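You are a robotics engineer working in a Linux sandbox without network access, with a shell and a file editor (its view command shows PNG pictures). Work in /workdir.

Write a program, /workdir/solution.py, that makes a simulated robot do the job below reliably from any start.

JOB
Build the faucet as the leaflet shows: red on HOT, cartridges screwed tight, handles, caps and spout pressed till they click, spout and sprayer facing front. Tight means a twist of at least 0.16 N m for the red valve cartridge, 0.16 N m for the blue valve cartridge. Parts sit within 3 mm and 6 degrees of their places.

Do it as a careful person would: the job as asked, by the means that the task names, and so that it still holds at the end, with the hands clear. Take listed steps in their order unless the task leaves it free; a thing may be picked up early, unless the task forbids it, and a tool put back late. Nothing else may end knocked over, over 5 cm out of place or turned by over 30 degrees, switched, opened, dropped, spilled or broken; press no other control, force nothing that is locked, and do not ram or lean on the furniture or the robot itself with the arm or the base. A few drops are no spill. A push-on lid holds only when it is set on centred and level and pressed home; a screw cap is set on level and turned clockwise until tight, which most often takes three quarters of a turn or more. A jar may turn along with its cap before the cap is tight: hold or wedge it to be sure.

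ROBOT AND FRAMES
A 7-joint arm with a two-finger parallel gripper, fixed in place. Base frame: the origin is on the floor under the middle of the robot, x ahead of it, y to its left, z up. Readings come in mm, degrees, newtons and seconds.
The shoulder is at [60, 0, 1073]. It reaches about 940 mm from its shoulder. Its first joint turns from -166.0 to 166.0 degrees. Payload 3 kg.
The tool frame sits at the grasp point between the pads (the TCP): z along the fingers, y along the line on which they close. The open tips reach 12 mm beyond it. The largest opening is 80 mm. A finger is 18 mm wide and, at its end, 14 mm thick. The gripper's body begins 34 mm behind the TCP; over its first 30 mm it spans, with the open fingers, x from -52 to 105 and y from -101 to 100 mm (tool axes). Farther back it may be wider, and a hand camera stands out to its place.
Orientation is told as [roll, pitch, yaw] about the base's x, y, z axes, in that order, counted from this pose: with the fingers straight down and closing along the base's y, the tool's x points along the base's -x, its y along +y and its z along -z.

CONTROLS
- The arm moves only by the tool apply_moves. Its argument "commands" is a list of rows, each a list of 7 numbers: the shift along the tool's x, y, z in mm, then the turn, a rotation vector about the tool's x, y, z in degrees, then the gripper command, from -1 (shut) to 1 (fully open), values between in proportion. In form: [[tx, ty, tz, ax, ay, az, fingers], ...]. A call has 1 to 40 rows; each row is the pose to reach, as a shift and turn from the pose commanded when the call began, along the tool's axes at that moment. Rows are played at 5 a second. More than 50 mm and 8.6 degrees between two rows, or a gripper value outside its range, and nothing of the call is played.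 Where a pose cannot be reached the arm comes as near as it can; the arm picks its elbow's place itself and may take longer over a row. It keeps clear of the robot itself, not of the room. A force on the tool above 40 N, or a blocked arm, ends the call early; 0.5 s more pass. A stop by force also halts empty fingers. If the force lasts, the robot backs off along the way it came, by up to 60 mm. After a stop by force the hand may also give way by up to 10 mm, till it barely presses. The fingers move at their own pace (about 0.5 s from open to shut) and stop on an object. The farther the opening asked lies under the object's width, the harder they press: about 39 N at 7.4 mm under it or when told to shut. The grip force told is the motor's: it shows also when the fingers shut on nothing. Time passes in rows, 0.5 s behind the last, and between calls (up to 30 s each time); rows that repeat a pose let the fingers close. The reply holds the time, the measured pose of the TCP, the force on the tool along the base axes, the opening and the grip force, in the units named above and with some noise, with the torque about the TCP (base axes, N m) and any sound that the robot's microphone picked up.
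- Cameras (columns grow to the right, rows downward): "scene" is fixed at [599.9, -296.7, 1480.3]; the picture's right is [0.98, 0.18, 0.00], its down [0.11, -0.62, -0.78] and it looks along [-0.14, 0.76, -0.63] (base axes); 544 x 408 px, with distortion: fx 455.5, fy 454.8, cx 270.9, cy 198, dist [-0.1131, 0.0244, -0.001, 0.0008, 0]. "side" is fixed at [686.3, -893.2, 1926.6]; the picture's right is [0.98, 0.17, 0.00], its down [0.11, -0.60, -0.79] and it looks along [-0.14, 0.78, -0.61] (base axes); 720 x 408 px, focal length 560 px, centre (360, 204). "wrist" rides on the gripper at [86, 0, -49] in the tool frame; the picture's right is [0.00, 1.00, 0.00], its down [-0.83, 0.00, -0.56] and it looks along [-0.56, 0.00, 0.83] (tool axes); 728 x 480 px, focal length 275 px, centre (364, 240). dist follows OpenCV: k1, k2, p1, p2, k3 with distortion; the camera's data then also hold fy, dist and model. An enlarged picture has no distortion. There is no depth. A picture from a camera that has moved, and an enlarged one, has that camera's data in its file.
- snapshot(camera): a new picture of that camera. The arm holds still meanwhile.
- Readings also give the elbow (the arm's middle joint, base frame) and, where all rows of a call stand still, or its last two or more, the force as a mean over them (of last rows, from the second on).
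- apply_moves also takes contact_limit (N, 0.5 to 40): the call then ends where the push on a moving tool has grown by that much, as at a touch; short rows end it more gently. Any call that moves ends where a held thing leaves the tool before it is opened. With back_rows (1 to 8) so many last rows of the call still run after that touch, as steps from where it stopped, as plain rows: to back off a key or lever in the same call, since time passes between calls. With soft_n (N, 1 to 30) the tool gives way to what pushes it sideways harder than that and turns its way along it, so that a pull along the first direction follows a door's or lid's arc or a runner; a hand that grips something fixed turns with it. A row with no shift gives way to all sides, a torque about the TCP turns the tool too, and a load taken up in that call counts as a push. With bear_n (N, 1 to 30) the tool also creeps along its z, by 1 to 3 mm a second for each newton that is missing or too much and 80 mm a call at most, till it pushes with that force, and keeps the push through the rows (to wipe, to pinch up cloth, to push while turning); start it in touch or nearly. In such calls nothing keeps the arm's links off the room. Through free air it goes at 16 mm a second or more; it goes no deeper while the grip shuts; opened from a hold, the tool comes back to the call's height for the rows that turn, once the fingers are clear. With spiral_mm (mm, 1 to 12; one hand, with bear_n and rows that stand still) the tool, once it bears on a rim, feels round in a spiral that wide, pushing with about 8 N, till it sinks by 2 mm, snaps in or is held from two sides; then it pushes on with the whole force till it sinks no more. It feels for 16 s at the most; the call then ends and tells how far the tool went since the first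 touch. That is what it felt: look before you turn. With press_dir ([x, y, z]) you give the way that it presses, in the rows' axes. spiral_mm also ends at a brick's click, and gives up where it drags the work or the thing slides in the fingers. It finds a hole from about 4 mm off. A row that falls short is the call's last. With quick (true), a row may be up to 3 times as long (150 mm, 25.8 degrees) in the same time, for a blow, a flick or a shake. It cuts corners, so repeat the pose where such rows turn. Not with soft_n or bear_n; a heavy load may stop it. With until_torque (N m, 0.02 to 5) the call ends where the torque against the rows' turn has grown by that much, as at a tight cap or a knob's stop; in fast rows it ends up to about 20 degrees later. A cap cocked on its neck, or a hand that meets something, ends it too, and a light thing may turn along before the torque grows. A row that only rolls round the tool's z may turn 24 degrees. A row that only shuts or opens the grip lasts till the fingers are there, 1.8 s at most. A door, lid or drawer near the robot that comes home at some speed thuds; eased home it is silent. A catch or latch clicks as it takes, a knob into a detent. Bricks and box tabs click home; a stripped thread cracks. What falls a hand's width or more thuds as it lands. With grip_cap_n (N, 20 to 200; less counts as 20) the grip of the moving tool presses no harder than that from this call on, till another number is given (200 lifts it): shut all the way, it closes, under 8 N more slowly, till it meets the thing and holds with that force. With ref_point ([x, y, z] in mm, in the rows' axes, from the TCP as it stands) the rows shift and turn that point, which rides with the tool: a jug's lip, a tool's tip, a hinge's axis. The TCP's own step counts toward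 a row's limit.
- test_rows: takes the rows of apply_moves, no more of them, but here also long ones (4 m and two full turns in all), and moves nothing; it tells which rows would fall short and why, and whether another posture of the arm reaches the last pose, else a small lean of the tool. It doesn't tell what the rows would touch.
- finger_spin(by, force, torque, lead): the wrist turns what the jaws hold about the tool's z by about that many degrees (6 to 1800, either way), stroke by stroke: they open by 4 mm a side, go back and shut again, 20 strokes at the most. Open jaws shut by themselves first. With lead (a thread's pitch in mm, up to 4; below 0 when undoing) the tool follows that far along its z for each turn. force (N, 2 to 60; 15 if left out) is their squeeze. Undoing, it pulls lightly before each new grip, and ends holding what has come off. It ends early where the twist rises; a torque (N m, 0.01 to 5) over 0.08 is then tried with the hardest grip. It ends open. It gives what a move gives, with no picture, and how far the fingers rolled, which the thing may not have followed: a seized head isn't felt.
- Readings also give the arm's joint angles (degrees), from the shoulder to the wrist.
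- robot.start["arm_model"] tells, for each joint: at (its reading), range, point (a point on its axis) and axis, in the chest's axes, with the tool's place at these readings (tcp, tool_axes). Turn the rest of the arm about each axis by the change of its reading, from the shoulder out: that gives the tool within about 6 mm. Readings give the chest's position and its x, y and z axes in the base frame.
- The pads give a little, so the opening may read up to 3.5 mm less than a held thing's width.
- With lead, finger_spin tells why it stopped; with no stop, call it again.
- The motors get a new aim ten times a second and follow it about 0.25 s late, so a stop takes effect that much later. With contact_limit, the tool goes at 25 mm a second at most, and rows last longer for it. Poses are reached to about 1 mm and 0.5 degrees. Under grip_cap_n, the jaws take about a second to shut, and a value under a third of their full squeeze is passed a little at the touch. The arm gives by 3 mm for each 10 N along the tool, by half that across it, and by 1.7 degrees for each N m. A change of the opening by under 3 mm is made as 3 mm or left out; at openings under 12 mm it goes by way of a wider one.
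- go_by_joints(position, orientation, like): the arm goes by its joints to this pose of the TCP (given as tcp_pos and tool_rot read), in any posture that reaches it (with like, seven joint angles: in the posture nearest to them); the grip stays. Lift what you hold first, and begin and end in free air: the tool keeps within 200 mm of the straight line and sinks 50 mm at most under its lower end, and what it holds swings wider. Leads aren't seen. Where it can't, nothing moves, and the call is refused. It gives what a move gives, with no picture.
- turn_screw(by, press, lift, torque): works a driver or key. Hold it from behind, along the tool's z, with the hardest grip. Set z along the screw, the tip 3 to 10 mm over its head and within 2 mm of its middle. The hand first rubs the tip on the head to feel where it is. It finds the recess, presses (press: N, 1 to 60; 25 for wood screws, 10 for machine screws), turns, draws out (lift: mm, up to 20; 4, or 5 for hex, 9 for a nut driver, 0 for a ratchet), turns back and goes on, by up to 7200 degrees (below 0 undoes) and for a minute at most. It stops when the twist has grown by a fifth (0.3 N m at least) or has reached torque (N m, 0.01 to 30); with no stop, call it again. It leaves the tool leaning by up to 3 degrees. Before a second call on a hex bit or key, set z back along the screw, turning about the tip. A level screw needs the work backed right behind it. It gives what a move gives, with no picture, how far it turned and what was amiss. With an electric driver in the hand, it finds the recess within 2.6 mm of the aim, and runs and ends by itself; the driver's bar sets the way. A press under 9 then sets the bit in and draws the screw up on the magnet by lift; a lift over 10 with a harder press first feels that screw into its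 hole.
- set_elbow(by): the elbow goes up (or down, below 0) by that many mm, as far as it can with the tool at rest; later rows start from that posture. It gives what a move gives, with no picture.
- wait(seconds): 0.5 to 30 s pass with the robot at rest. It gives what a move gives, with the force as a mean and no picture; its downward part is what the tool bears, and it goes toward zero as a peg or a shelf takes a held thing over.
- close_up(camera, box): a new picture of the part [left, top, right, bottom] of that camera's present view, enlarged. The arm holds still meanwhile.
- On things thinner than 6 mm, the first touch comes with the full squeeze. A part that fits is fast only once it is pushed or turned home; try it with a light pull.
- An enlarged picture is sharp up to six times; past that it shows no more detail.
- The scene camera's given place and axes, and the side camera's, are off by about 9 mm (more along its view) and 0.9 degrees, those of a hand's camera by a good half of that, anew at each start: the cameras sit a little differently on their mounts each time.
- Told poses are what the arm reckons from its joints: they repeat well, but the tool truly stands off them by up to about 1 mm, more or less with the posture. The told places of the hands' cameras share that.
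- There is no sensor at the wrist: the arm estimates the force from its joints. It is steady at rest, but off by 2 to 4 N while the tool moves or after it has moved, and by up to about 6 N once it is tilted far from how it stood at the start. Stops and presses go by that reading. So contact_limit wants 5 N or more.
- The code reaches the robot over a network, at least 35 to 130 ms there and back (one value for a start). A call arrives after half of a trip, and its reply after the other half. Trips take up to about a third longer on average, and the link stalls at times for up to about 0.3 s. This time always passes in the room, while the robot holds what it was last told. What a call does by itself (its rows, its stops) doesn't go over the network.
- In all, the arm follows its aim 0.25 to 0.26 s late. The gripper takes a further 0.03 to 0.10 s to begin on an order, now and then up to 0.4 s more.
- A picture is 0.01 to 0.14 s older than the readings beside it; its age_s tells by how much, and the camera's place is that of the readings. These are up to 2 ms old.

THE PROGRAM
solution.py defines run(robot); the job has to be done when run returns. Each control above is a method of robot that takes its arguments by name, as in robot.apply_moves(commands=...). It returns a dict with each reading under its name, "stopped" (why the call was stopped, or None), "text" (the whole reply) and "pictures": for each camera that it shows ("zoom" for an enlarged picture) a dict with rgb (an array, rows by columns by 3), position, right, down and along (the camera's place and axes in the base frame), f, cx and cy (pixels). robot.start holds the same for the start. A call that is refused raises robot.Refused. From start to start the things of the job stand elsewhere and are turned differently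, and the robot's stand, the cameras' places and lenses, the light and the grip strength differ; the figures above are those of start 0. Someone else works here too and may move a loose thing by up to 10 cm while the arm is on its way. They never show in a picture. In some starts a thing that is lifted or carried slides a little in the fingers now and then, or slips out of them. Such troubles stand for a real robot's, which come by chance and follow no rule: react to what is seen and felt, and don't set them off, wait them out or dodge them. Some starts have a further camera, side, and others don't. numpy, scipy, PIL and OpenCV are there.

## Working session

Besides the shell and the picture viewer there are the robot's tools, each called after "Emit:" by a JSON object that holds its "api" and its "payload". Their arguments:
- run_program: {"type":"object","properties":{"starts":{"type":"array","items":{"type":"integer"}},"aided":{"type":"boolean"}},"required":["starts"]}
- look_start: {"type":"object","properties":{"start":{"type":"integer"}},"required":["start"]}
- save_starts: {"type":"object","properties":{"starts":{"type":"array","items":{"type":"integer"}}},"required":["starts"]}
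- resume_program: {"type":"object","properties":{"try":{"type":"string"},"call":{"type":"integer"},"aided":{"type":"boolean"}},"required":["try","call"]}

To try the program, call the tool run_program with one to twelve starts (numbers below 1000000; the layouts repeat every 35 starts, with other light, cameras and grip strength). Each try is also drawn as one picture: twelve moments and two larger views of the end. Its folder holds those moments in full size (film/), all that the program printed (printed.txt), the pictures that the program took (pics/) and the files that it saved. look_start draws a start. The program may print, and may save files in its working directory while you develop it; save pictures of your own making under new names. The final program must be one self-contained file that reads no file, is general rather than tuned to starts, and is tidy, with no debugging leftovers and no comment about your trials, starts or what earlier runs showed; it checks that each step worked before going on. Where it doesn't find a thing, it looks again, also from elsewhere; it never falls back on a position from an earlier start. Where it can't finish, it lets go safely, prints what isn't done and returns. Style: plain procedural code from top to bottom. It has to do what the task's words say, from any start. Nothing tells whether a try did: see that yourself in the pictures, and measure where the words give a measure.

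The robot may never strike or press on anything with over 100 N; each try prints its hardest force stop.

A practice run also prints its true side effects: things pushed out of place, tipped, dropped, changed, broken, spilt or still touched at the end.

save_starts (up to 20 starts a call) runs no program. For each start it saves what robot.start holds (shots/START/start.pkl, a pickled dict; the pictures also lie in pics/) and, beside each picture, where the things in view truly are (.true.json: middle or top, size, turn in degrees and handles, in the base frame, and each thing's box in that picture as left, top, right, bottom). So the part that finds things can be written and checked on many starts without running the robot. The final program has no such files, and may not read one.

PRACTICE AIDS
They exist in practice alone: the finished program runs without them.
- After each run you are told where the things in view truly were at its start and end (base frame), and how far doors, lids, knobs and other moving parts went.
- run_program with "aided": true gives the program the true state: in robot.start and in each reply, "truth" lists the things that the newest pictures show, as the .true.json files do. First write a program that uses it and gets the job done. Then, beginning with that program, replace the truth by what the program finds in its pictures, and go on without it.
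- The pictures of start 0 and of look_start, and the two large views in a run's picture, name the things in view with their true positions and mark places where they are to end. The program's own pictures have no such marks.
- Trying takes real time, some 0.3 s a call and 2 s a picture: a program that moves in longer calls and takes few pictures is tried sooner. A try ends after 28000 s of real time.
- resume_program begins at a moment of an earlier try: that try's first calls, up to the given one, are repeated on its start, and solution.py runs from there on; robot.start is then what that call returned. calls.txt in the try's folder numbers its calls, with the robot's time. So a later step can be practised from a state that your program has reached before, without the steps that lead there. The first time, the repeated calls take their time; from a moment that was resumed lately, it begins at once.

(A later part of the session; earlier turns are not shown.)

Emit:
{"api": "run_program", "payload": {"starts": [84,85,86,87,88,89,90,91,92,93,94,95]}}

```text
start 84: the program ran to its end; ended at 800 s after 413 calls; force stops 0; side effects: none; picture: runs/035_start84/film.png
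truly, at the start (base frame, mm): faucet body middle [509.0, 445.0, 792.0], turned -45.0 degrees; valve cover middle [485.0, 328.0, 770.0], turned -20.0 degrees; valve cover middle [629.0, 251.0, 770.0], turned -46.0 degrees; spout collar middle [551.0, 572.0, 761.0], turned -143.0 degrees; side sprayer middle [786.0, 242.0, 808.0], turned -45.0 degrees; red valve cartridge middle [368.0, 643.0, 778.0], turned -45.0 degrees; red ringed handle middle [262.0, 516.0, 771.0], turned -45.0 degrees; red index cap middle [336.0, 442.0, 759.0], turned -45.0 degrees; blue valve cartridge middle [707.0, 304.0, 778.0], turned -45.0 degrees; blue ringed handle middle [580.0, 198.0, 771.0], turned -45.0 degrees; blue index cap middle [547.0, 251.0, 759.0], turned 128.0 degrees; gooseneck spout middle [275.0, 707.0, 860.0], turned -45.0 degrees; gray kit board middle [481.0, 417.0, 763.0], turned -45.0 degrees
truly, at the end (base frame, mm): faucet body middle [509.0, 445.0, 792.0], turned -45.0 degrees; valve cover middle [413.0, 541.0, 806.0], turned 9.0 degrees; valve cover middle [555.0, 400.0, 806.0], turned -111.0 degrees; spout collar middle [484.0, 469.0, 797.0], turned -78.0 degrees; side sprayer middle [602.0, 340.0, 830.0], turned -45.0 degrees; red valve cartridge middle [413.0, 540.0, 815.0], turned -94.0 degrees; red ringed handle middle [413.0, 540.0, 844.0], turned -55.0 degrees; red index cap middle [413.0, 540.0, 863.0], turned -40.0 degrees; blue valve cartridge middle [555.0, 399.0, 815.0], turned -104.0 degrees; blue ringed handle middle [555.0, 399.0, 844.0], turned -25.0 degrees; blue index cap middle [555.0, 399.0, 863.0], turned 139.0 degrees; gooseneck spout middle [444.0, 429.0, 916.0], turned -45.0 degrees; gray kit board middle [481.0, 417.0, 763.0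], turned -45.0 degrees

start 85: the program ran to its end; ended at 774 s after 387 calls; force stops 0; side effects: none; picture: runs/035_start85/film.png
truly, at the start (base frame, mm): faucet body middle [597.0, 548.0, 792.0], turned -43.0 degrees; valve cover middle [194.0, 592.0, 770.0], turned 92.0 degrees; valve cover middle [510.0, 435.0, 770.0], turned -128.0 degrees; spout collar middle [221.0, 493.0, 757.0], turned -125.0 degrees; side sprayer middle [806.0, 283.0, 808.0], turned -45.0 degrees; red valve cartridge middle [388.0, 686.0, 778.0], turned -45.0 degrees; red ringed handle middle [281.0, 576.0, 771.0], turned -24.0 degrees; red index cap middle [356.0, 485.0, 759.0], turned -45.0 degrees; blue valve cartridge middle [727.0, 346.0, 778.0], turned -45.0 degrees; blue ringed handle middle [599.0, 240.0, 771.0], turned -45.0 degrees; blue index cap middle [525.0, 314.0, 759.0], turned -45.0 degrees; gooseneck spout middle [296.0, 750.0, 860.0], turned -45.0 degrees
truly, at the end (base frame, mm): faucet body middle [597.0, 548.0, 792.0], turned -43.0 degrees; valve cover middle [644.0, 504.0, 806.0], turned 37.0 degrees; valve cover middle [498.0, 640.0, 806.0], turned -99.0 degrees; spout collar middle [572.0, 572.0, 797.0], turned 81.0 degrees; side sprayer middle [694.0, 446.0, 830.0], turned -43.0 degrees; red valve cartridge middle [499.0, 641.0, 815.0], turned -94.0 degrees; red ringed handle middle [499.0, 641.0, 845.0], turned -40.0 degrees; red index cap middle [499.0, 641.0, 863.0], turned 24.0 degrees; blue valve cartridge middle [644.0, 503.0, 815.0], turned 15.0 degrees; blue ringed handle middle [644.0, 503.0, 844.0], turned -30.0 degrees; blue index cap middle [644.0, 503.0, 863.0], turned -40.0 degrees; gooseneck spout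 middle [533.0, 531.0, 916.0], turned -43.0 degrees; gray kit board middle [501.0, 460.0, 763.0], turned -45.0 degrees

start 86: the program ran to its end; ended at 782 s after 386 calls; force stops 0; side effects: none; picture: runs/035_start86/film.png
truly, at the start (base frame, mm): faucet body middle [497.0, 416.0, 792.0], turned -45.0 degrees; valve cover middle [194.0, 599.0, 770.0], turned 117.0 degrees; valve cover middle [729.0, 176.0, 770.0], turned -80.0 degrees; spout collar middle [396.0, 340.0, 761.0], turned 1.0 degrees; side sprayer middle [777.0, 236.0, 808.0], turned -47.0 degrees; red valve cartridge middle [372.0, 651.0, 778.0], turned -47.0 degrees; red ringed handle middle [262.0, 527.0, 771.0], turned -47.0 degrees; red index cap middle [334.0, 450.0, 759.0], turned -47.0 degrees; blue valve cartridge middle [700.0, 300.0, 778.0], turned -47.0 degrees; blue ringed handle middle [569.0, 198.0, 771.0], turned -47.0 degrees; blue index cap middle [525.0, 229.0, 759.0], turned -113.0 degrees; gooseneck spout middle [282.0, 717.0, 860.0], turned -47.0 degrees
truly, at the end (base frame, mm): faucet body middle [497.0, 415.0, 792.0], turned -45.0 degrees; valve cover middle [402.0, 511.0, 806.0], turned 127.0 degrees; valve cover middle [542.0, 369.0, 806.0], turned 28.0 degrees; spout collar middle [472.0, 440.0, 797.0], turned 46.0 degrees; side sprayer middle [591.0, 311.0, 830.0], turned -44.0 degrees; red valve cartridge middle [401.0, 511.0, 815.0], turned -102.0 degrees; red ringed handle middle [401.0, 511.0, 844.0], turned -47.0 degrees; red index cap middle [401.0, 511.0, 863.0], turned -32.0 degrees; blue valve cartridge middle [543.0, 370.0, 815.0], turned 13.0 degrees; blue ringed handle middle [543.0, 370.0, 844.0], turned -31.0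 degrees; blue index cap middle [543.0, 370.0, 863.0], turned -105.0 degrees; gooseneck spout middle [433.0, 399.0, 916.0], turned -44.0 degrees; gray kit board middle [478.0, 421.0, 763.0], turned -47.0 degrees

start 87: the program ran to its end; ended at 961 s after 462 calls; force stops 0; side effects: none; picture: runs/035_start87/film.png
truly, at the start (base frame, mm): faucet body middle [468.0, 540.0, 792.0], turned -45.0 degrees; valve cover middle [575.0, 589.0, 770.0], turned -89.0 degrees; valve cover middle [632.0, 214.0, 770.0], turned -129.0 degrees; spout collar middle [345.0, 444.0, 761.0], turned 125.0 degrees; side sprayer middle [744.0, 334.0, 808.0], turned -45.0 degrees; red valve cartridge middle [328.0, 739.0, 778.0], turned -45.0 degrees; red ringed handle middle [221.0, 612.0, 771.0], turned -45.0 degrees; red index cap middle [253.0, 573.0, 759.0], turned 47.0 degrees; blue valve cartridge middle [665.0, 397.0, 778.0], turned -45.0 degrees; blue ringed handle middle [537.0, 292.0, 771.0], turned -45.0 degrees; blue index cap middle [459.0, 350.0, 759.0], turned -27.0 degrees; gooseneck spout middle [236.0, 803.0, 860.0], turned -46.0 degrees; gray kit board middle [440.0, 512.0, 763.0], turned -45.0 degrees
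truly, at the end (base frame, mm): faucet body middle [468.0, 539.0, 792.0], turned -46.0 degrees; valve cover middle [374.0, 636.0, 806.0], turned -54.0 degrees; valve cover middle [513.0, 493.0, 806.0], turned -160.0 degrees; spout collar middle [444.0, 564.0, 797.0], turned 124.0 degrees; side sprayer middle [561.0, 434.0, 830.0], turned -45.0 degrees; red valve cartridge middle [374.0, 636.0, 815.0], turned -76.0 degrees; red ringed handle middle [374.0, 636.0, 845.0], turned -55.0 degrees; red index cap middle [374.0, 636.0, 863.0], turned 37.0 degrees; blue valve cartridge middle [514.0, 493.0, 815.0], turned 34.0 degrees; blue ringed handle middle [514.0, 493.0, 844.0], turned -30.0 degrees; blue index cap middle [514.0, 493.0, 863.0], turned -21.0 degrees; gooseneck spout middle [403.0, 524.0, 916.0], turned -46.0 degrees; gray kit board middle [440.0, 512.0, 763.0], turned -45.0 degrees

start 88: the program ran to its end; ended at 755 s after 389 calls; force stops 0; side effects: none; picture: runs/035_start88/film.png
truly, at the start (base frame, mm): faucet body middle [714.0, -10.0, 792.0], turned -91.0 degrees; valve cover middle [567.0, 5.0, 770.0], turned 104.0 degrees; valve cover middle [810.0, -183.0, 770.0], turned -116.0 degrees; spout collar middle [637.0, -330.0, 761.0], turned 45.0 degrees; side sprayer middle [760.0, -351.0, 808.0], turned -91.0 degrees; red valve cartridge middle [759.0, 229.0, 778.0], turned -91.0 degrees; red ringed handle middle [594.0, 217.0, 771.0], turned -91.0 degrees; red index cap middle [581.0, 115.0, 759.0], turned 116.0 degrees; blue valve cartridge middle [750.0, -251.0, 778.0], turned -91.0 degrees; blue ringed handle middle [585.0, -233.0, 771.0], turned -91.0 degrees; blue index cap middle [587.0, -128.0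, 759.0], turned -91.0 degrees; gooseneck spout middle [740.0, 340.0, 860.0], turned -91.0 degrees; gray kit board middle [674.0, -10.0, 763.0], turned -91.0 degrees
truly, at the end (base frame, mm): faucet body middle [714.0, -10.0, 792.0], turned -91.0 degrees; valve cover middle [716.0, 125.0, 806.0], turned 124.0 degrees; valve cover middle [713.0, -75.0, 806.0], turned -146.0 degrees; spout collar middle [715.0, 24.0, 797.0], turned 117.0 degrees; side sprayer middle [703.0, -151.0, 830.0], turned -89.0 degrees; red valve cartridge middle [716.0, 125.0, 815.0], turned -146.0 degrees; red ringed handle middle [716.0, 125.0, 844.0], turned -101.0 degrees; red index cap middle [716.0, 125.0, 863.0], turned 115.0 degrees; blue valve cartridge middle [713.0, -75.0, 815.0], turned -46.0 degrees; blue ringed handle middle [713.0, -75.0, 844.0], turned -72.0 degrees; blue index cap middle [713.0, -75.0, 863.0], turned -86.0 degrees; gooseneck spout middle [658.0, 26.0, 916.0], turned -91.0 degrees; gray kit board middle [675.0, -10.0, 763.0], turned -91.0 degrees

start 89: the program ran to its end; ended at 761 s after 388 calls; force stops 0; side effects: none; picture: runs/035_start89/film.png
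truly, at the start (base frame, mm): faucet body middle [416.0, -500.0, 792.0], turned -142.0 degrees; valve cover middle [322.0, -227.0, 770.0], turned -158.0 degrees; valve cover middle [231.0, -783.0, 766.0], turned 36.0 degrees; spout collar middle [270.0, -335.0, 761.0], turned 103.0 degrees; side sprayer middle [142.0, -752.0, 808.0], turned -134.0 degrees; red valve cartridge middle [537.0, -328.0, 778.0], turned -134.0 degrees; red ringed handle middle [409.0, -224.0, 771.0], turned -134.0 degrees; red index cap middle [336.0, -299.0, 759.0], turned -134.0 degrees; blue valve cartridge middle [203.0, -672.0, 778.0], turned -134.0 degrees; blue ringed handle middle [106.0, -563.0, 771.0], turned -122.0 degrees; blue index cap middle [168.0, -471.0, 759.0], turned -134.0 degrees; gooseneck spout middle [600.0, -234.0, 860.0], turned -134.0 degrees
truly, at the end (base frame, mm): faucet body middle [416.0, -499.0, 792.0], turned -142.0 degrees; valve cover middle [521.0, -416.0, 806.0], turned -149.0 degrees; valve cover middle [364.0, -539.0, 806.0], turned 86.0 degrees; spout collar middle [443.0, -477.0, 797.0], turned 60.0 degrees; side sprayer middle [300.0, -579.0, 830.0], turned -141.0 degrees; red valve cartridge middle [522.0, -416.0, 815.0], turned 160.0 degrees; red ringed handle middle [522.0, -416.0, 844.0], turned -144.0 degrees; red index cap middle [522.0, -416.0, 863.0], turned -129.0 degrees; blue valve cartridge middle [364.0, -539.0, 815.0], turned -105.0 degrees; blue ringed handle middle [364.0, -539.0, 844.0], turned -96.0 degrees; blue index cap middle [364.0, -539.0, 863.0], turned -122.0 degrees; gooseneck spout middle [408.0, -433.0, 916.0], turned -142.0 degrees; gray kit board middle [313.0, -444.0, 763.0], turned -134.0 degrees; faucet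 leaflet middle [521.0, -669.0, 873.0], turned -135.0 degrees

start 90: the program ran to its end; ended at 825 s after 409 calls; force stops 0; side effects: none; picture: runs/035_start90/film.png
truly, at the start (base frame, mm): faucet body middle [615.0, -122.0, 792.0], turned -95.0 degrees; valve cover middle [676.0, 107.0, 770.0], turned 155.0 degrees; valve cover middle [713.0, -391.0, 763.0], turned 19.0 degrees; spout collar middle [352.0, -209.0, 759.0], turned -106.0 degrees; side sprayer middle [616.0, -477.0, 808.0], turned -90.0 degrees; red valve cartridge middle [594.0, 122.0, 767.0], turned 108.0 degrees; red ringed handle middle [446.0, 99.0, 771.0], turned -58.0 degrees; red index cap middle [438.0, -17.0, 759.0], turned -90.0 degrees; blue valve cartridge middle [604.0, -377.0, 778.0], turned -90.0 degrees; blue ringed handle middle [439.0, -362.0, 771.0], turned -90.0 degrees; blue index cap middle [439.0, -257.0, 759.0], turned -90.0 degrees; gooseneck spout middle [582.0, 214.0, 860.0], turned -90.0 degrees; gray kit board middle [524.0, -137.0, 763.0], turned -90.0 degrees
truly, at the end (base frame, mm): faucet body middle [614.0, -122.0, 792.0], turned -95.0 degrees; valve cover middle [625.0, 13.0, 806.0], turned 170.0 degrees; valve cover middle [608.0, -187.0, 806.0], turned 63.0 degrees; spout collar middle [617.0, -86.0, 797.0], turned 12.0 degrees; side sprayer middle [595.0, -261.0, 830.0], turned -94.0 degrees; red valve cartridge middle [625.0, 13.0, 815.0], turned -123.0 degrees; red ringed handle middle [625.0, 13.0, 844.0], turned -73.0 degrees; red index cap middle [625.0, 13.0, 863.0], turned -84.0 degrees; blue valve cartridge middle [609.0, -187.0, 815.0], turned -164.0 degrees; blue ringed handle middle [609.0, -187.0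, 844.0], turned -65.0 degrees; blue index cap middle [609.0, -187.0, 863.0], turned -76.0 degrees; gooseneck spout middle [561.0, -82.0, 916.0], turned -95.0 degrees; gray kit board middle [524.0, -137.0, 763.0], turned -90.0 degrees

start 91: the program ran to its end; ended at 1010 s after 512 calls; force stops 0; side effects: none; picture: runs/035_start91/film.png
truly, at the start (base frame, mm): faucet body middle [599.0, -408.0, 792.0], turned -136.0 degrees; valve cover middle [806.0, -194.0, 770.0], turned -34.0 degrees; valve cover middle [467.0, -325.0, 770.0], turned -176.0 degrees; spout collar middle [310.0, -522.0, 761.0], turned -37.0 degrees; side sprayer middle [392.0, -682.0, 808.0], turned -136.0 degrees; red valve cartridge middle [799.0, -269.0, 778.0], turned -136.0 degrees; red ringed handle middle [670.0, -174.0, 771.0], turned 61.0 degrees; red index cap middle [598.0, -235.0, 759.0], turned -136.0 degrees; blue valve cartridge middle [448.0, -634.0, 766.0], turned -32.0 degrees; blue ringed handle middle [351.0, -475.0, 771.0], turned -136.0 degrees; blue index cap middle [409.0, -425.0, 759.0], turned -79.0 degrees; gooseneck spout middle [864.0, -177.0, 860.0], turned -136.0 degrees
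truly, at the end (base frame, mm): faucet body middle [599.0, -408.0, 792.0], turned -136.0 degrees; valve cover middle [696.0, -313.0, 806.0], turned -164.0 degrees; valve cover middle [553.0, -454.0, 806.0], turned -163.0 degrees; spout collar middle [623.0, -383.0, 797.0], turned 74.0 degrees; side sprayer middle [493.0, -500.0, 830.0], turned -135.0 degrees; red valve cartridge middle [696.0, -314.0, 815.0], turned -156.0 degrees; red ringed handle middle [696.0, -314.0, 844.0], turned 53.0 degrees; red index cap middle [696.0, -314.0, 863.0], turned -142.0 degrees; blue valve cartridge middle [552.0, -453.0, 815.0], turned -126.0 degrees; blue ringed handle middle [552.0, -453.0, 844.0], turned -98.0 degrees; blue index cap middle [552.0, -453.0, 863.0], turned -69.0 degrees; gooseneck spout middle [584.0, -343.0, 916.0], turned -136.0 degrees; gray kit board middle [571.0, -379.0, 763.0], turned -136.0 degrees

start 92: the program ran to its end; ended at 898 s after 451 calls; force stops 0; side effects: none; picture: runs/035_start92/film.png
truly, at the start (base frame, mm): faucet body middle [697.0, -425.0, 792.0], turned 43.0 degrees; valve cover middle [654.0, -75.0, 765.0], turned -71.0 degrees; valve cover middle [294.0, -430.0, 765.0], turned 46.0 degrees; spout collar middle [540.0, -285.0, 761.0], turned 40.0 degrees; side sprayer middle [403.0, -688.0, 808.0], turned -13.0 degrees; red valve cartridge middle [829.0, -267.0, 778.0], turned -135.0 degrees; red ringed handle middle [702.0, -134.0, 771.0], turned -38.0 degrees; red index cap middle [660.0, -192.0, 759.0], turned -142.0 degrees; blue valve cartridge middle [487.0, -605.0, 778.0], turned -135.0 degrees; blue ringed handle middle [365.0, -467.0, 771.0], turned -67.0 degrees; blue index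 cap middle [457.0, -403.0, 759.0], turned -135.0 degrees; gooseneck spout middle [893.0, -175.0, 860.0], turned -136.0 degrees; gray kit board middle [602.0, -379.0, 763.0], turned -135.0 degrees
truly, at the end (base frame, mm): faucet body middle [697.0, -425.0, 792.0], turned 43.0 degrees; valve cover middle [745.0, -382.0, 806.0], turned 52.0 degrees; valve cover middle [597.0, -517.0, 806.0], turned -34.0 degrees; spout collar middle [671.0, -450.0, 797.0], turned 74.0 degrees; side sprayer middle [806.0, -336.0, 830.0], turned 42.0 degrees; red valve cartridge middle [598.0, -517.0, 815.0], turned 154.0 degrees; red ringed handle middle [598.0, -517.0, 844.0], turned -68.0 degrees; red index cap middle [598.0, -517.0, 863.0], turned -165.0 degrees; blue valve cartridge middle [745.0, -381.0, 815.0], turned -80.0 degrees; blue ringed handle middle [745.0, -381.0, 844.0], turned 128.0 degrees; blue index cap middle [745.0, -381.0, 863.0], turned -121.0 degrees; gooseneck spout middle [710.0, -491.0, 916.0], turned 43.0 degrees; gray kit board middle [602.0, -379.0, 763.0], turned -135.0 degrees

start 93: the program ran to its end; ended at 762 s after 396 calls; force stops 0; side effects: none; picture: runs/035_start93/film.png
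truly, at the start (base frame, mm): faucet body middle [496.0, 435.0, 792.0], turned -45.0 degrees; valve cover middle [458.0, 316.0, 770.0], turned 38.0 degrees; valve cover middle [417.0, 238.0, 770.0], turned 31.0 degrees; spout collar middle [259.0, 426.0, 761.0], turned -56.0 degrees; side sprayer middle [772.0, 230.0, 808.0], turned -45.0 degrees; red valve cartridge middle [356.0, 634.0, 778.0], turned -45.0 degrees; red ringed handle middle [249.0, 508.0, 771.0], turned -45.0 degrees; red index cap middle [322.0, 433.0, 759.0], turned -45.0 degrees; blue valve cartridge middle [693.0, 293.0, 778.0], turned -45.0 degrees; blue ringed handle middle [565.0, 188.0, 771.0], turned -45.0 degrees; blue index cap middle [491.0, 262.0, 759.0], turned -45.0 degrees; gooseneck spout middle [263.0, 698.0, 860.0], turned -46.0 degrees
truly, at the end (base frame, mm): faucet body middle [495.0, 435.0, 792.0], turned -45.0 degrees; valve cover middle [401.0, 530.0, 806.0], turned 53.0 degrees; valve cover middle [541.0, 389.0, 806.0], turned 22.0 degrees; spout collar middle [471.0, 459.0, 797.0], turned -30.0 degrees; side sprayer middle [589.0, 331.0, 830.0], turned -46.0 degrees; red valve cartridge middle [400.0, 531.0, 815.0], turned -101.0 degrees; red ringed handle middle [400.0, 531.0, 844.0], turned -55.0 degrees; red index cap middle [400.0, 531.0, 863.0], turned -46.0 degrees; blue valve cartridge middle [541.0, 389.0, 815.0], turned -1.0 degrees; blue ringed handle middle [541.0, 389.0, 844.0], turned -26.0 degrees; blue index cap middle [541.0, 389.0, 863.0], turned -41.0 degrees; gooseneck spout middle [430.0, 420.0, 916.0], turned -46.0 degrees; gray kit board middle [467.0, 407.0, 763.0], turned -45.0 degrees

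start 94: the program ran to its end; ended at 791 s after 406 calls; force stops 0; side effects: none; picture: runs/035_start94/film.png
truly, at the start (base frame, mm): faucet body middle [598.0, -383.0, 792.0], turned -151.0 degrees; valve cover middle [644.0, -51.0, 770.0], turned -158.0 degrees; valve cover middle [295.0, -382.0, 770.0], turned -45.0 degrees; spout collar middle [378.0, -524.0, 761.0], turned 101.0 degrees; side sprayer middle [364.0, -662.0, 808.0], turned -134.0 degrees; red valve cartridge middle [760.0, -238.0, 778.0], turned -134.0 degrees; red ringed handle middle [624.0, -144.0, 771.0], turned -72.0 degrees; red index cap middle [558.0, -209.0, 759.0], turned -134.0 degrees; blue valve cartridge middle [425.0, -582.0, 778.0], turned -134.0 degrees; blue ringed handle middle [317.0, -456.0, 771.0], turned -134.0 degrees; blue index cap middle [391.0, -380.0, 759.0], turned -134.0 degrees; gooseneck spout middle [823.0, -145.0, 860.0], turned -135.0 degrees
truly, at the end (base frame, mm): faucet body middle [598.0, -382.0, 792.0], turned -151.0 degrees; valve cover middle [716.0, -317.0, 806.0], turned -178.0 degrees; valve cover middle [541.0, -414.0, 806.0], turned -15.0 degrees; spout collar middle [628.0, -366.0, 797.0], turned -179.0 degrees; side sprayer middle [471.0, -444.0, 830.0], turned -150.0 degrees; red valve cartridge middle [716.0, -316.0, 815.0], turned 175.0 degrees; red ringed handle middle [716.0, -316.0, 844.0], turned -82.0 degrees; red index cap middle [716.0, -316.0, 863.0], turned -138.0 degrees; blue valve cartridge middle [541.0, -414.0, 815.0], turned -74.0 degrees; blue ringed handle middle [541.0, -414.0, 844.0], turned -114.0 degrees; blue index cap middle [541.0, -414.0, 863.0], turned -121.0 degrees;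 gooseneck spout middle [601.0, -315.0, 916.0], turned -151.0 degrees; gray kit board middle [536.0, -354.0, 763.0], turned -134.0 degrees

start 95: the program ran to its end; ended at 870 s after 436 calls; force stops 0; side effects: none; picture: runs/035_start95/film.png
truly, at the start (base frame, mm): faucet body middle [420.0, 521.0, 792.0], turned -45.0 degrees; valve cover middle [112.0, 657.0, 770.0], turned -131.0 degrees; valve cover middle [495.0, 604.0, 770.0], turned 95.0 degrees; spout collar middle [401.0, 696.0, 761.0], turned 149.0 degrees; side sprayer middle [698.0, 319.0, 808.0], turned -45.0 degrees; red valve cartridge middle [278.0, 719.0, 778.0], turned -45.0 degrees; red ringed handle middle [173.0, 591.0, 771.0], turned -45.0 degrees; red index cap middle [247.0, 517.0, 759.0], turned -45.0 degrees; blue valve cartridge middle [617.0, 359.0, 767.0], turned -141.0 degrees; blue ringed handle middle [499.0, 268.0, 771.0], turned 54.0 degrees; blue index cap middle [417.0, 348.0, 759.0], turned -45.0 degrees; gooseneck spout middle [185.0, 782.0, 860.0], turned -45.0 degrees; gray kit board middle [392.0, 493.0, 763.0], turned -45.0 degrees
truly, at the end (base frame, mm): faucet body middle [420.0, 521.0, 792.0], turned -45.0 degrees; valve cover middle [465.0, 475.0, 806.0], turned 105.0 degrees; valve cover middle [324.0, 616.0, 806.0], turned 109.0 degrees; spout collar middle [395.0, 545.0, 797.0], turned -131.0 degrees; side sprayer middle [514.0, 417.0, 830.0], turned -45.0 degrees; red valve cartridge middle [324.0, 616.0, 815.0], turned -95.0 degrees; red ringed handle middle [324.0, 616.0, 844.0], turned -54.0 degrees; red index cap middle [324.0, 616.0, 863.0], turned -50.0 degrees; blue valve cartridge middle [466.0, 475.0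, 815.0], turned -138.0 degrees; blue ringed handle middle [466.0, 475.0, 844.0], turned 74.0 degrees; blue index cap middle [466.0, 475.0, 863.0], turned -40.0 degrees; gooseneck spout middle [355.0, 506.0, 916.0], turned -45.0 degrees; gray kit board middle [392.0, 493.0, 763.0], turned -45.0 degrees
```

```bash
cd /workdir; python3 dev/s.py 35 | cut -c1-420
```

```text
035_start84 t 799.8 END cpu 47 
  [red cap -135 L307] v058_confirm 0.00 t0 | !! the red cap is no longer where it was seen | SURVEY
  [blue cap 65 L376] hold 4.0/11.3 | v075_hold 0.39 t11
  [spout -35 L465] hold 3.6/0.8
  [sprayer 140 L509] hold 14.1/1.5
035_start85 t 774.2 END cpu 41 
  [spout collar -35 L385] v075_inspect 0.84 t26
  [spout -35 L430] hold 8.8/2.2 | hold 8.6/2.6
035_start86 t 781.7 END cpu 47 
  [spout collar -35 L395] sunk 2.9/43.5
035_start87 t 961.1 END cpu 84 
  [blue cartridge 65 L85] !! the blue cartridge slipped out of the fingers | SURVEY
  [valve cover 65 L214] THUD | !! the valve cover slipped out of the fingers | SURVEY
  [red handle -135 L288] sunk 4.9/15.6
  [blue cap 65 L423] v080_hold 0.31 t0
  [spout collar -35 L463] v083_confirm 0.00 t0 | !! the spout collar is no longer where it was seen | SURVEY
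035_start88 t 755.3 END cpu 43 
035_start89 t 760.9 END cpu 42 
  [valve cover 65 L183] v030_inspect 0.65 t26
035_start90 t 825.2 END cpu 61 
  [red cartridge -135 L38] v001_inspect 0.71 t83 | plan red cartridge c228 lean7 stage | v005_inspect 0.79 t90 | plan red cartridge c89 lean53 final | sunk 8.0/9.5
  [valve cover 65 L194] v034_inspect 0.60 t12 | hold 1.1/5.0
  [spout collar -35 L403] v079_inspect 0.73 t30
  [spout -35 L445] hold 5.8/1.3
  [sprayer 140 L487] sunk 22.8/25.7
035_start91 t 1009.8 END cpu 79 
  [blue cartridge 65 L91] v011_inspect 0.80 t90 | plan blue cartridge c253 lean15 stage | v014_inspect 0.85 t90 | plan blue cartridge c96 lean37 final | sunk 10.0/9.5
  [red handle -135 L250] !! the red handle slipped out of the fingers | SURVEY | hold 5.4/1.5
  [spout collar -35 L459] !! the spout collar slipped out of the fingers | SURVEY
  [spout -35 L526] !! the spout slipped out of the fingers | SURVEY
035_start92 t 898.3 END cpu 68 
  [valve cover -135 L136] v021_inspect 0.71 t23 | SURVEY | v030_seated 0.30 t1
  [valve cover 65 L206] v032_inspect 0.74 t24
  [blue cap 65 L377] sunk 4.8/5.5
  [spout -35 L459] plan spout c70 lean18 stage | hold 3.6/0.7 | hold 4.0/1.6 | hold 4.5/1.5
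035_start93 t 761.5 END cpu 47 
  [spout -35 L425] hold 3.6/1.2 | hold 5.5/2.3
  [sprayer 140 L472] sunk 22.9/25.7 | sunk 23.3/25.7
035_start94 t 790.5 END cpu 44 
035_start95 t 869.5 END cpu 65 
  [blue cartridge 65 L91] v011_inspect 0.81 t82 | plan blue cartridge c248 lean8 stage | v014_inspect 0.90 t90 | plan blue cartridge c81 lean45 final
  [valve cover 65 L204] v034_confirm 0.00 t0 | !! the valve cover is no longer where it was seen | SURVEY
  [red handle -135 L279] sunk 3.1/15.6
  [spout collar -35 L447] sunk 23.9/43.5
```

```bash
cd /workdir && cat dev/build.py && cp solution.py /tmp/solution_dev.py && python3 dev/build.py --final && wc solution.py && awk 'length>120' solution.py | head && grep -n "log\b\|dev\b\|open(" solution.py | head
```

```text
import glob,sys
final='--final' in sys.argv
out=[]
for f in sorted(glob.glob('/workdir/src/[a-%s]_*.py'%('y' if final else 'z'))):
    L=open(f).read().rstrip('\n').split('\n')
    out.append('\n'.join(l for l in L if not (final and l.endswith('# dev'))))
s='\n\n\n'.join(out)+'\n'
for a in sys.argv[1:]:
    if a!='--final': s+='\n'+a+'\n'
open('/workdir/solution.py','w').write(s); compile(s,'solution.py','exec'); print(len(s.split('\n')),'lines')
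1788 lines
 1787 11452 87225 solution.py
243:    red, green, blue = np.log(rgb + 16).transpose(2, 0, 1)
```

```bash
cd /workdir && sed -n 1,420p solution.py
```

```text
"""Builds the faucet kit: finds the parts with the hand camera, then fits them in the leaflet's order.

Lengths are in mm and angles in degrees. A pose is a pair (position, rotation matrix).
"""
from contextlib import suppress
from itertools import product

import cv2
import numpy as np
from scipy.spatial.transform import Rotation


UP = np.array([0., 0., 1.])

# The tints of surfaces. A PLAIN one shows no edges of its own; a SEAM is where two solids run into each other.
DARK, RED, BLUE, BRASS, PLAIN, SEAM = range(6)


class Trouble(Exception):
    """A step did not come out as it should."""


class Lost(Exception):
    """A thing is nowhere to be seen."""


# ---------------------------------------------------------------- poses

def unit(v):
    return v / (np.linalg.norm(v, axis=-1, keepdims=True) + 1e-12)


def turn(vector):
    return Rotation.from_rotvec(np.array(vector, float), degrees=True).as_matrix()


def turn_of(rot):
    return Rotation.from_matrix(rot).as_rotvec(degrees=True)


def yawed(angle):
    return turn([0, 0, angle])


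def angle_between(a, b):
    return np.degrees(np.arccos(np.clip(unit(a) @ unit(b), -1, 1)))


def swing(a, b):
    """The shortest turn that takes direction a to direction b."""
    axis = np.cross(a, b)
    return turn(angle_between(a, b) * unit(axis if axis.any() else np.cross(a, [1, 2, 3])))


def chain(a, b):
    return a[0] + a[1] @ b[0], a[1] @ b[1]


def inverse(a):
    return -a[1].T @ a[0], a[1].T


def point_of(pose, point):
    return pose[0] + np.array(point, float) @ pose[1].T


def shifted(pose, by):
    return pose[0] + by, pose[1]


def apart(a, b):
    """The distance and the angle between two poses."""
    return np.linalg.norm(a[0] - b[0]), np.linalg.norm(turn_of(a[1].T @ b[1]))


# ---------------------------------------------------------------- shapes of the kit

def solid(profile, at=(0, 0, 0), axis=(0, 0, 1)):
    """A solid of revolution from rows (radius, height, tint of the stretch that follows)."""
    profile = np.array(profile, float)
    low = profile[:, 1].min() - 1
    fill = np.zeros((int((profile[:, 1].max() - low + 2) * 4), int((profile[:, 0].max() + 2) * 4)), np.uint8)
    cv2.fillPoly(fill, [np.round((profile[:, :2] - [0, low]) * 4).astype(np.int32)], 1)
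    drums = [(z0, z1, max(r0, r1)) for (r0, z0, _), (r1, z1, _) in zip(profile, profile[1:]) if z1 > z0 + 0.5]
    return dict(profile=profile, at=np.array(at, float), axes=swing(UP, np.array(axis, float)).T, low=low, drums=drums,
                fill=cv2.erode(fill, np.ones((3, 3), np.uint8)))


def cartridge_shape(tint):
    return [solid([(0, 0, BRASS), (8, 0, BRASS), (8.75, 1, BRASS), (8.75, 14.1, BRASS), (13.45, 14.1, BRASS),
                   (13.45, 25.9, tint), (13.3, 30.6, tint), (4.9, 30.8, BRASS), (4.9, 52.1, BRASS),
                   (3.9, 53.1, BRASS), (0, 53.1, BRASS)])]


def handle_shape(tint):
    return [solid([(0, 0, DARK), (13.6, 0, DARK), (13.6, 0.7, tint), (13.6, 7.3, DARK), (22.1, 14.4, DARK),
                   (22.1, 26.8, DARK), (18.5, 31.4, DARK), (16.5, 31.4, tint), (12.4, 31.4, DARK),
                   (4.1, 31.4, BRASS), (4.1, 38, BRASS), (3.1, 39, BRASS), (0, 39, BRASS)])]


def cap_shape(tint):
    """Its outline is much the same either way up; the rim of the dark socket tells which end is which."""
    socket = [(0, 0, SEAM), (3.4, 0, DARK), (4.8, 0, PLAIN), (5.4, 0, SEAM), (6, 0, tint)]
    return [solid(socket + [(9.5, 0, tint), (9.5, 11.1, tint), (8.8, 12.1, tint), (7.2, 12.9, tint),
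                            (4.2, 13.7, tint), (0, 14, tint)])]


def cover_shape():
    return [solid([(0, 0, DARK), (23.9, 0, DARK), (23.9, 2.5, DARK), (21.45, 6.6, DARK), (21.45, 28.2, DARK),
                   (17.8, 36.3, DARK), (0, 36.3, DARK)])]


def collar_shape():
    return [solid([(0, 0, DARK), (21.9, 0, DARK), (21.9, 17.8, DARK), (0, 17.8, DARK)])]


def arc_point(angle):
    """A point on the middle line of the spout's bend, 0 at the stem and 180 at the nozzle."""
    return np.array([0, 58 * np.cos(np.radians(angle)) - 58, 151 + 58 * np.sin(np.radians(angle))])


def spout_shape():
    stem = solid([(0, 0, DARK), (14.8, 0, DARK), (14.8, 50.7, DARK), (10.1, 54.7, DARK), (10.1, 151, SEAM),
                  (0, 151, SEAM)])
    nozzle = solid([(0, 113, DARK), (12.2, 113, DARK), (12.2, 137, DARK), (10.1, 137, DARK), (10.1, 151, SEAM),
                    (0, 151, SEAM)], (0, -116, 0))
    bend = []
    for angle in range(0, 180, 15):
        chord = arc_point(angle + 15) - arc_point(angle)
        length = np.linalg.norm(chord)
        profile = [(0, 0, SEAM), (10.1, 0, DARK), (10.1, length, SEAM), (0, length, SEAM)]
        bend.append(solid(profile, arc_point(angle), chord))
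    return [stem, nozzle] + bend


def sprayer_shape():
    shaft = solid([(0, 0, DARK), (9.4, 0, DARK), (10.4, 1, DARK), (10.4, 25.7, DARK), (14.7, 25.7, DARK),
                   (14.7, 30.9, DARK), (12.3, 34.7, DARK), (12.9, 102.7, DARK), (10.7, 106.8, DARK), (0, 106.8, DARK)])
    head = solid([(0, 0, DARK), (10.6, 0, DARK), (14.3, 30.3, DARK), (12, 30.3, PLAIN), (0, 30.3, PLAIN)],
                 (0, 2.3, 101.9), (0, -0.962, -0.272))
    return [shaft, head]


def seat_solid(x):
    return solid([(0, 36.3, PLAIN), (13.7, 36.3, BRASS), (13.7, 49.8, BRASS), (13, 50.5, BRASS), (10.4, 50.5, BRASS),
                  (9.7, 49.8, PLAIN), (9.7, 37.3, PLAIN), (0, 37.3, PLAIN)], (x, 0, 0))


def dot_solid(x, tint):
    return solid([(0, 21.3, PLAIN), (6, 21.3, PLAIN), (6, 22.3, PLAIN), (4.9, 22.3, tint), (0, 22.3, tint)],
                 (x, -41.8, 0))


# The body's frame: origin under the middle of its slab, x from HOT to the sprayer's holder, y to its back.
HOT, POST, COLD, HOLDER = -135, -35, 65, 140
BODY = [seat_solid(HOT), seat_solid(COLD),
        solid([(0, 36.3, PLAIN), (7.7, 36.3, BRASS), (7.7, 78.7, BRASS), (6.7, 79.7, BRASS), (0, 79.7, BRASS)],
              (POST, 0, 0)),
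        solid([(0, 22.3, DARK), (18.8, 22.3, DARK), (18.8, 47.3, DARK), (18.1, 48, DARK), (0, 48, DARK)],
              (HOLDER, 0, 0)),
        dot_solid(-166, RED), dot_solid(34, BLUE)]
DECK = [solid([(0, 22.3, DARK), (31, 22.3, DARK), (31, 36.3, DARK), (0, 36.3, DARK)], (x, 0, 0))
        for x in range(HOT, COLD + 1, 25)]


def inside(piece, points):
    q = (points - piece['at']) @ piece['axes'].T
    row = np.clip((q[..., 2] - piece['low']) * 4 + 0.5, 0, piece['fill'].shape[0] - 1).astype(int)
    column = np.minimum(np.hypot(q[..., 0], q[..., 1]) * 4 + 0.5, piece['fill'].shape[1] - 1).astype(int)
    return piece['fill'][row, column] > 0


def skin(shape, inset=0.0, around=8, spacing=12):
    """Points just under a shape's surface, with their tints, but for those that a later solid encloses."""
    rows = np.zeros((0, 4))
    for piece in shape:
        rows = rows[~inside(piece, rows[:, :3])]
        for (r0, z0, tint), (r1, z1, _) in zip(piece['profile'], piece['profile'][1:]):
            length = np.hypot(r1 - r0, z1 - z0)
            for share in np.linspace(0, 1, 2 + int(length / spacing)) if length > 1.5 else []:
                r = max(0, r0 + share * (r1 - r0) - inset * (z1 - z0) / length)
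                z = z0 + share * (z1 - z0) + inset * (r1 - r0) / length
                a = np.arange(around) * 2 * np.pi / around
                ring = np.c_[r * np.cos(a), r * np.sin(a), z + 0 * a] @ piece['axes'] + piece['at']
                rows = np.vstack([rows, np.c_[ring, tint + 0 * a]])
    return np.unique(rows.round(1), axis=0)


def moved(shape, by):
    return [dict(piece, at=piece['at'] + by) for piece in shape]


def plain(shape):
    """The shape as something that hides edges and shows none."""
    return [dict(piece, profile=piece['profile'] * [1, 1, 0] + [0, 0, PLAIN]) for piece in shape]


def make_kind(name, shape, middle, **facts):
    points = np.unique(skin(shape)[:, :3], axis=0)
    return dict(name=name, shape=shape, skin=points, middle=np.array(middle, float),
                size=np.linalg.norm(points - middle, axis=1).max(), **facts)


# rank: when it is searched for; middle: the point to grip; width: across it; stand: the depth of a tall part's stand.
# The heights are those of the part's foot over the kit board: hover to aim from, entry where it first meets its mate,
# rest where it slides to, home where it ends.
def cartridge(name, tint):
    return make_kind(name, cartridge_shape(tint), rank=2, round=True, middle=(0, 0, 24.5), width=27, stem=(43, 10),
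                     hover=63, entry=50.5, rest=41, home=36.5, joint='thread')


def handle(name, tint):
    return make_kind(name, handle_shape(tint), rank=2, round=True, middle=(0, 0, 21), width=44,
                     hover=105, entry=89.6, rest=74, home=72.5, joint='click')


def cap(name, tint):
    return make_kind(name, cap_shape(tint), rank=3, round=True, middle=(0, 0, 6), width=19, stubby=True,
                     hover=123, entry=111.5, rest=106, home=104, joint='click')


COVER = make_kind('valve cover', cover_shape(), rank=4, round=True, middle=(0, 0, 19), width=43,
                  hover=98, entry=67.5, rest=36.2, home=36.2, joint='loose')
COLLAR = make_kind('spout collar', collar_shape(), rank=4, round=True, middle=(0, 0, 9), width=44,
                   hover=94, entry=79.7, rest=36.2, home=36.2, joint='loose')
SPOUT = make_kind('spout', spout_shape(), rank=0, round=False, middle=(0, -40, 140), width=21,
                  hover=92, entry=79.7, rest=55.3, home=54, joint='click', stand=34)
SPRAYER = make_kind('sprayer', sprayer_shape(), rank=1, round=False, middle=(0, 0, 75), width=26,
                    hover=60, entry=48, rest=22.3, home=22.3, joint='loose', stand=20)

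STEPS = [(cartridge('red cartridge', RED), HOT), (cartridge('blue cartridge', BLUE), COLD),
         (COVER, HOT), (COVER, COLD),
         (handle('red handle', RED), HOT), (handle('blue handle', BLUE), COLD),
         (cap('red cap', RED), HOT), (cap('blue cap', BLUE), COLD),
         (COLLAR, POST), (SPOUT, POST), (SPRAYER, HOLDER)]


# ---------------------------------------------------------------- fitting outlines to pictures

def make_view(picture, mount):
    """A picture split into tints. mount is the shared correction (shift, turn) of its camera's told pose."""
    rgb = picture['rgb'].astype(np.float32)
    red, green, blue = np.log(rgb + 16).transpose(2, 0, 1)
    tints = np.dstack([-(red + green + blue) / 3, red - green, blue - red, green - blue])
    return dict(rgb=cv2.GaussianBlur(rgb, (0, 0), 0.6), tints=tints, blurred={}, clear=np.ones(red.shape, np.uint8),
                mount=mount, place=np.array(picture['position'], float), f=picture['f'],
                axes=np.array([picture['right'], picture['down'], picture['along']], float),
                middle=np.array([picture['cx'], picture['cy']]))


def camera(view):
    return view['place'] + view['mount'][:3] @ view['axes'], turn(view['mount'][3:]) @ view['axes']


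def project(view, points):
    eye, axes = camera(view)
    q = (points - eye) @ axes.T
    depth = np.maximum(q[..., 2], 1.0)
    return q[..., :2] / depth[..., None] * view['f'] + view['middle'], depth


def in_sight(view, pixels):
    height, width = view['clear'].shape
    shown = (pixels > 3).all(-1) & (pixels < [width - 4, height - 4]).all(-1)
    shown[shown] = view['clear'][pixels[shown][:, 1].astype(int), pixels[shown][:, 0].astype(int)] > 0
    return shown


def screened(view, groups):
    """The view without what lies behind groups of balls (x, y, z, radius)."""
    clear = view['clear'].copy()
    ring = np.array([yawed(angle)[:2, 0] for angle in range(0, 360, 30)])
    for balls in groups:
        pixels, depth = project(view, balls[:, :3])
        if depth.min() > 20:
            corners = pixels[:, None] + ring * (balls[:, 3] * view['f'] / depth + 2)[:, None, None]
            cv2.fillConvexPoly(clear, cv2.convexHull(corners.reshape(-1, 2).astype(np.int32)), 0)
    return dict(view, clear=clear)


def behind(view, things):
    """The view without what the things hide."""
    groups = [point_of(thing['pose'], skin([piece], spacing=99)[:, :3])
              for thing in things for piece in thing['kind']['shape']]
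    return screened(view, [np.c_[points, np.full(len(points), 2)] for points in groups])


def solid_edges(piece, eye):
    """Rows (point, direction along the edge, direction off the surface, tint) of a solid's rims and silhouettes."""
    eye = piece['axes'] @ (eye - piece['at'])
    corners, tint = piece['profile'][:, :2], piece['profile'][:-1, 2]
    runs = np.diff(corners, axis=0)
    lengths = np.linalg.norm(runs, axis=1)
    runs = runs / lengths[:, None]
    normals = runs[:, ::-1] * [1, -1]
    distance, bearing = np.hypot(eye[0], eye[1]), np.arctan2(eye[1], eye[0])
    rows = []
    for i, (r, z) in enumerate(corners[:-1]):
        if i and r > 0 and SEAM not in tint[i - 1:i + 1]:
            a = np.linspace(0, 2 * np.pi, int(28 + 1.5 * round(r)), endpoint=False)
            c, s, o = np.cos(a), np.sin(a), np.zeros_like(a)
            facing = [normals[k, 0] * (distance * np.cos(a - bearing) - r) + normals[k, 1] * (eye[2] - z) > 0
                      for k in (i - 1, i)]
            convex = runs[i - 1] @ normals[i] > 0
            for k, sign in ((0, 1), (1, -1)):
                out, up = sign * runs[i - 1 + k]
                own, other = tint[i - 1 + k], tint[i - k]
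                shows = facing[k] & np.where(facing[1 - k], own != other and (own != DARK or other == PLAIN), convex)
                rows.append(np.array([r * c, r * s, z + o, -s, c, o, out * c, out * s, up + o, own + o]).T[shows])
        if normals[i, 0] > 0.3 and lengths[i] > 1.9:
            count = max(1, int(lengths[i] / 2 + 0.3))
            rs, zs = (corners[i] + np.outer((np.arange(count) + 0.5) / count * lengths[i], runs[i])).T
            cosine = (rs - normals[i, 1] * (eye[2] - zs) / normals[i, 0]) / distance
            for sign in (1, -1):
                a = bearing + sign * np.arccos(np.clip(cosine, -1, 1))
                c, s, o = np.cos(a), np.sin(a), np.zeros_like(a)
                along, off = ([out * c, out * s, up + o] for out, up in (runs[i], normals[i]))
                rows.append(np.array([rs * c, rs * s, zs, *along, *off, tint[i] + o]).T[abs(cosine) < 1])
    rows = np.vstack(rows)
    rows[:, :9] = (rows[:, :9].reshape(-1, 3, 3) @ piece['axes']).reshape(-1, 9)
    rows[:, :3] += piece['at']
    return rows[rows[:, 9] < PLAIN]


def hidden(shape, points, eye):
    """Which points the shape hides from the eye."""
    steps = np.r_[np.arange(1, 12, 0.75), np.arange(12, 70, 2.5), np.arange(70, 240 if len(shape) > 12 else 0, 6)]
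    rays = points[:, None] + unit(eye - points)[:, None] * steps[:, None]
    return np.any([inside(piece, rays).any(1) for piece in shape], 0)


def outline(shape, pose, view):
    """The shape's visible edge points with their pixels, outward directions, mm per pixel and tints."""
    eye = point_of(inverse(pose), camera(view)[0])
    rows = np.vstack([solid_edges(piece, eye) for piece in shape])
    rows = rows[in_sight(view, project(view, point_of(pose, rows[:, :3]))[0])]
    rows = rows[~hidden(shape, rows[:, :3], eye)]
    points = point_of(pose, rows[:, :3] + 0.05 * np.array([0 * rows[:, :3], rows[:, 3:6], rows[:, 6:9]]))
    (pixels, along, off), depth = project(view, points)
    normals = unit(along - pixels)[:, ::-1] * [1, -1]
    normals *= np.sign((normals * (off - pixels)).sum(1))[:, None]
    return points[0], pixels, normals, depth[0] / view['f'], rows[:, 9].astype(int)


def sample(image, pixels, normals, offsets):
    at = (pixels[:, None] - 0.5 + normals[:, None] * offsets[..., None]).astype(np.float32)
    return cv2.remap(image, at[..., 0], at[..., 1], cv2.INTER_LINEAR, borderMode=cv2.BORDER_REPLICATE)


def find_edges(view, pixels, normals, tint, reach):
    """How many pixels along each normal the tint falls off, and how clearly."""
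    step = max(0.7, reach / 10)
    level = int(round(np.log2(max(step, 1.0))))
    if level not in view['blurred']:
        view['blurred'][level] = cv2.GaussianBlur(view['tints'], (0, 0), 0.7 * 2 ** level)
    count = max(3, int(reach / step))
    offsets = np.arange(-count - 1, count + 2) * step
    each = np.arange(len(pixels))
    values = sample(view['blurred'][level], pixels, normals, np.r_[offsets[0] - step, offsets, offsets[-1] + step])
    drop = values[each, :-2, tint] - values[each, 2:, tint]
    drop = np.where(view.get('glossy', False) & (tint[:, None] == DARK), np.maximum(drop, -0.8 * drop), drop)
    peak = (drop[:, 1:-1] >= drop[:, :-2]) & (drop[:, 1:-1] >= drop[:, 2:])
    merit = np.minimum(drop, 0.25 + 0.2 * drop)[:, 1:-1] * peak * np.exp(-0.7 * (offsets[1:-1] / offsets[-2]) ** 2)
    best = merit.argmax(1) + 1
    shift = offsets[best]
    # Blur shifts an edge in the logarithmic tints, so its exact place is taken from the plain colours.
    for _ in range(2):
        colours = sample(view['rgb'], pixels, normals, shift[:, None] + np.linspace(-2, 2, 9))
        contrast = colours[:, 0] - colours[:, -1]
        share = ((colours - colours[:, -1:]) * contrast[:, None]).sum(2) / ((contrast ** 2).sum(1)[:, None] + 1)
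        shift = shift + 0.5 * (np.clip(share, 0, 1).sum(1) - 4.5)
    return shift, np.clip((drop[each, best] - 0.03) / 0.12, 0, 1) * (merit.max(1) > 0)


def fit(shape, pose, views, slack, reaches, pivot=(0, 0, 0), frame=np.eye(3), mount_slack=(0,) * 6):
    """Moves the pose till the shape's outline lies on the pictures' edges; gives it with the share that matches.

    slack is how unsure the pose is: three shifts and three turns about the pivot, along the frame's axes.
    With mount_slack the mount of the views' camera is fitted too.
    """
    slack = np.r_[slack, mount_slack] + 1e-9
    pivot = np.array(pivot, float)
    centre, rot, gone, score = point_of(pose, pivot), pose[1], np.zeros(12), 0
    for reach in reaches:
        rows = []
        for view in views:
            points, pixels, normals, scale, tint = outline(shape, (centre - rot @ pivot, rot), view)
            if len(points) < 8:
                continue
            shift, trust = find_edges(view, pixels, normals, tint, reach / np.median(scale))
            eye, axes = camera(view)
            seen = np.c_[normals, -(normals * (pixels - view['middle'])).sum(1) / view['f']]
            push = seen @ axes
            rows.append(np.c_[push @ frame, np.radians(np.cross(points - centre, push) @ frame), -seen,
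                              np.radians(np.cross((points - eye) @ axes.T, seen)), shift * scale, trust, scale])
        if not rows:
            return pose, 0
        rows = np.vstack(rows)
        slope, (miss, trust, scale) = rows[:, :12] * slack, rows[:, 12:].T
        step = np.zeros(12)
        for spread in (0.6, 0.6, 0.6, 0.3, 0.3, 0.3, 0.3):
            weight = 4 * trust / (1 + scale ** 2) / (1 + ((miss - slope @ step) / (reach * spread)) ** 2) ** 2
            step = np.linalg.solve((slope.T * weight) @ slope + np.eye(12), (slope.T * weight) @ miss - gone)
        score = np.mean(trust * (abs(miss - slope @ step) < np.hypot(0.5, 0.6 * scale)))
        gone, step = gone + step, step * slack
        centre, rot = centre + frame @ step[:3], turn(frame @ step[3:6]) @ rot
        views[0]['mount'] += step[6:]
    return (centre - rot @ pivot, rot), score


# ---------------------------------------------------------------- finding things in a set of views

# The width and the height of a cell of the volume in which things are searched for.
CELL, LAYER = 4, 8


def marks(view, spread):
    """How surely each pixel or one near it is dark, red, blue or brass, and whether it is clear of the hand."""
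    tints = cv2.GaussianBlur(view['tints'], (0, 0), 0.7)
    darkness = tints[..., DARK]
```

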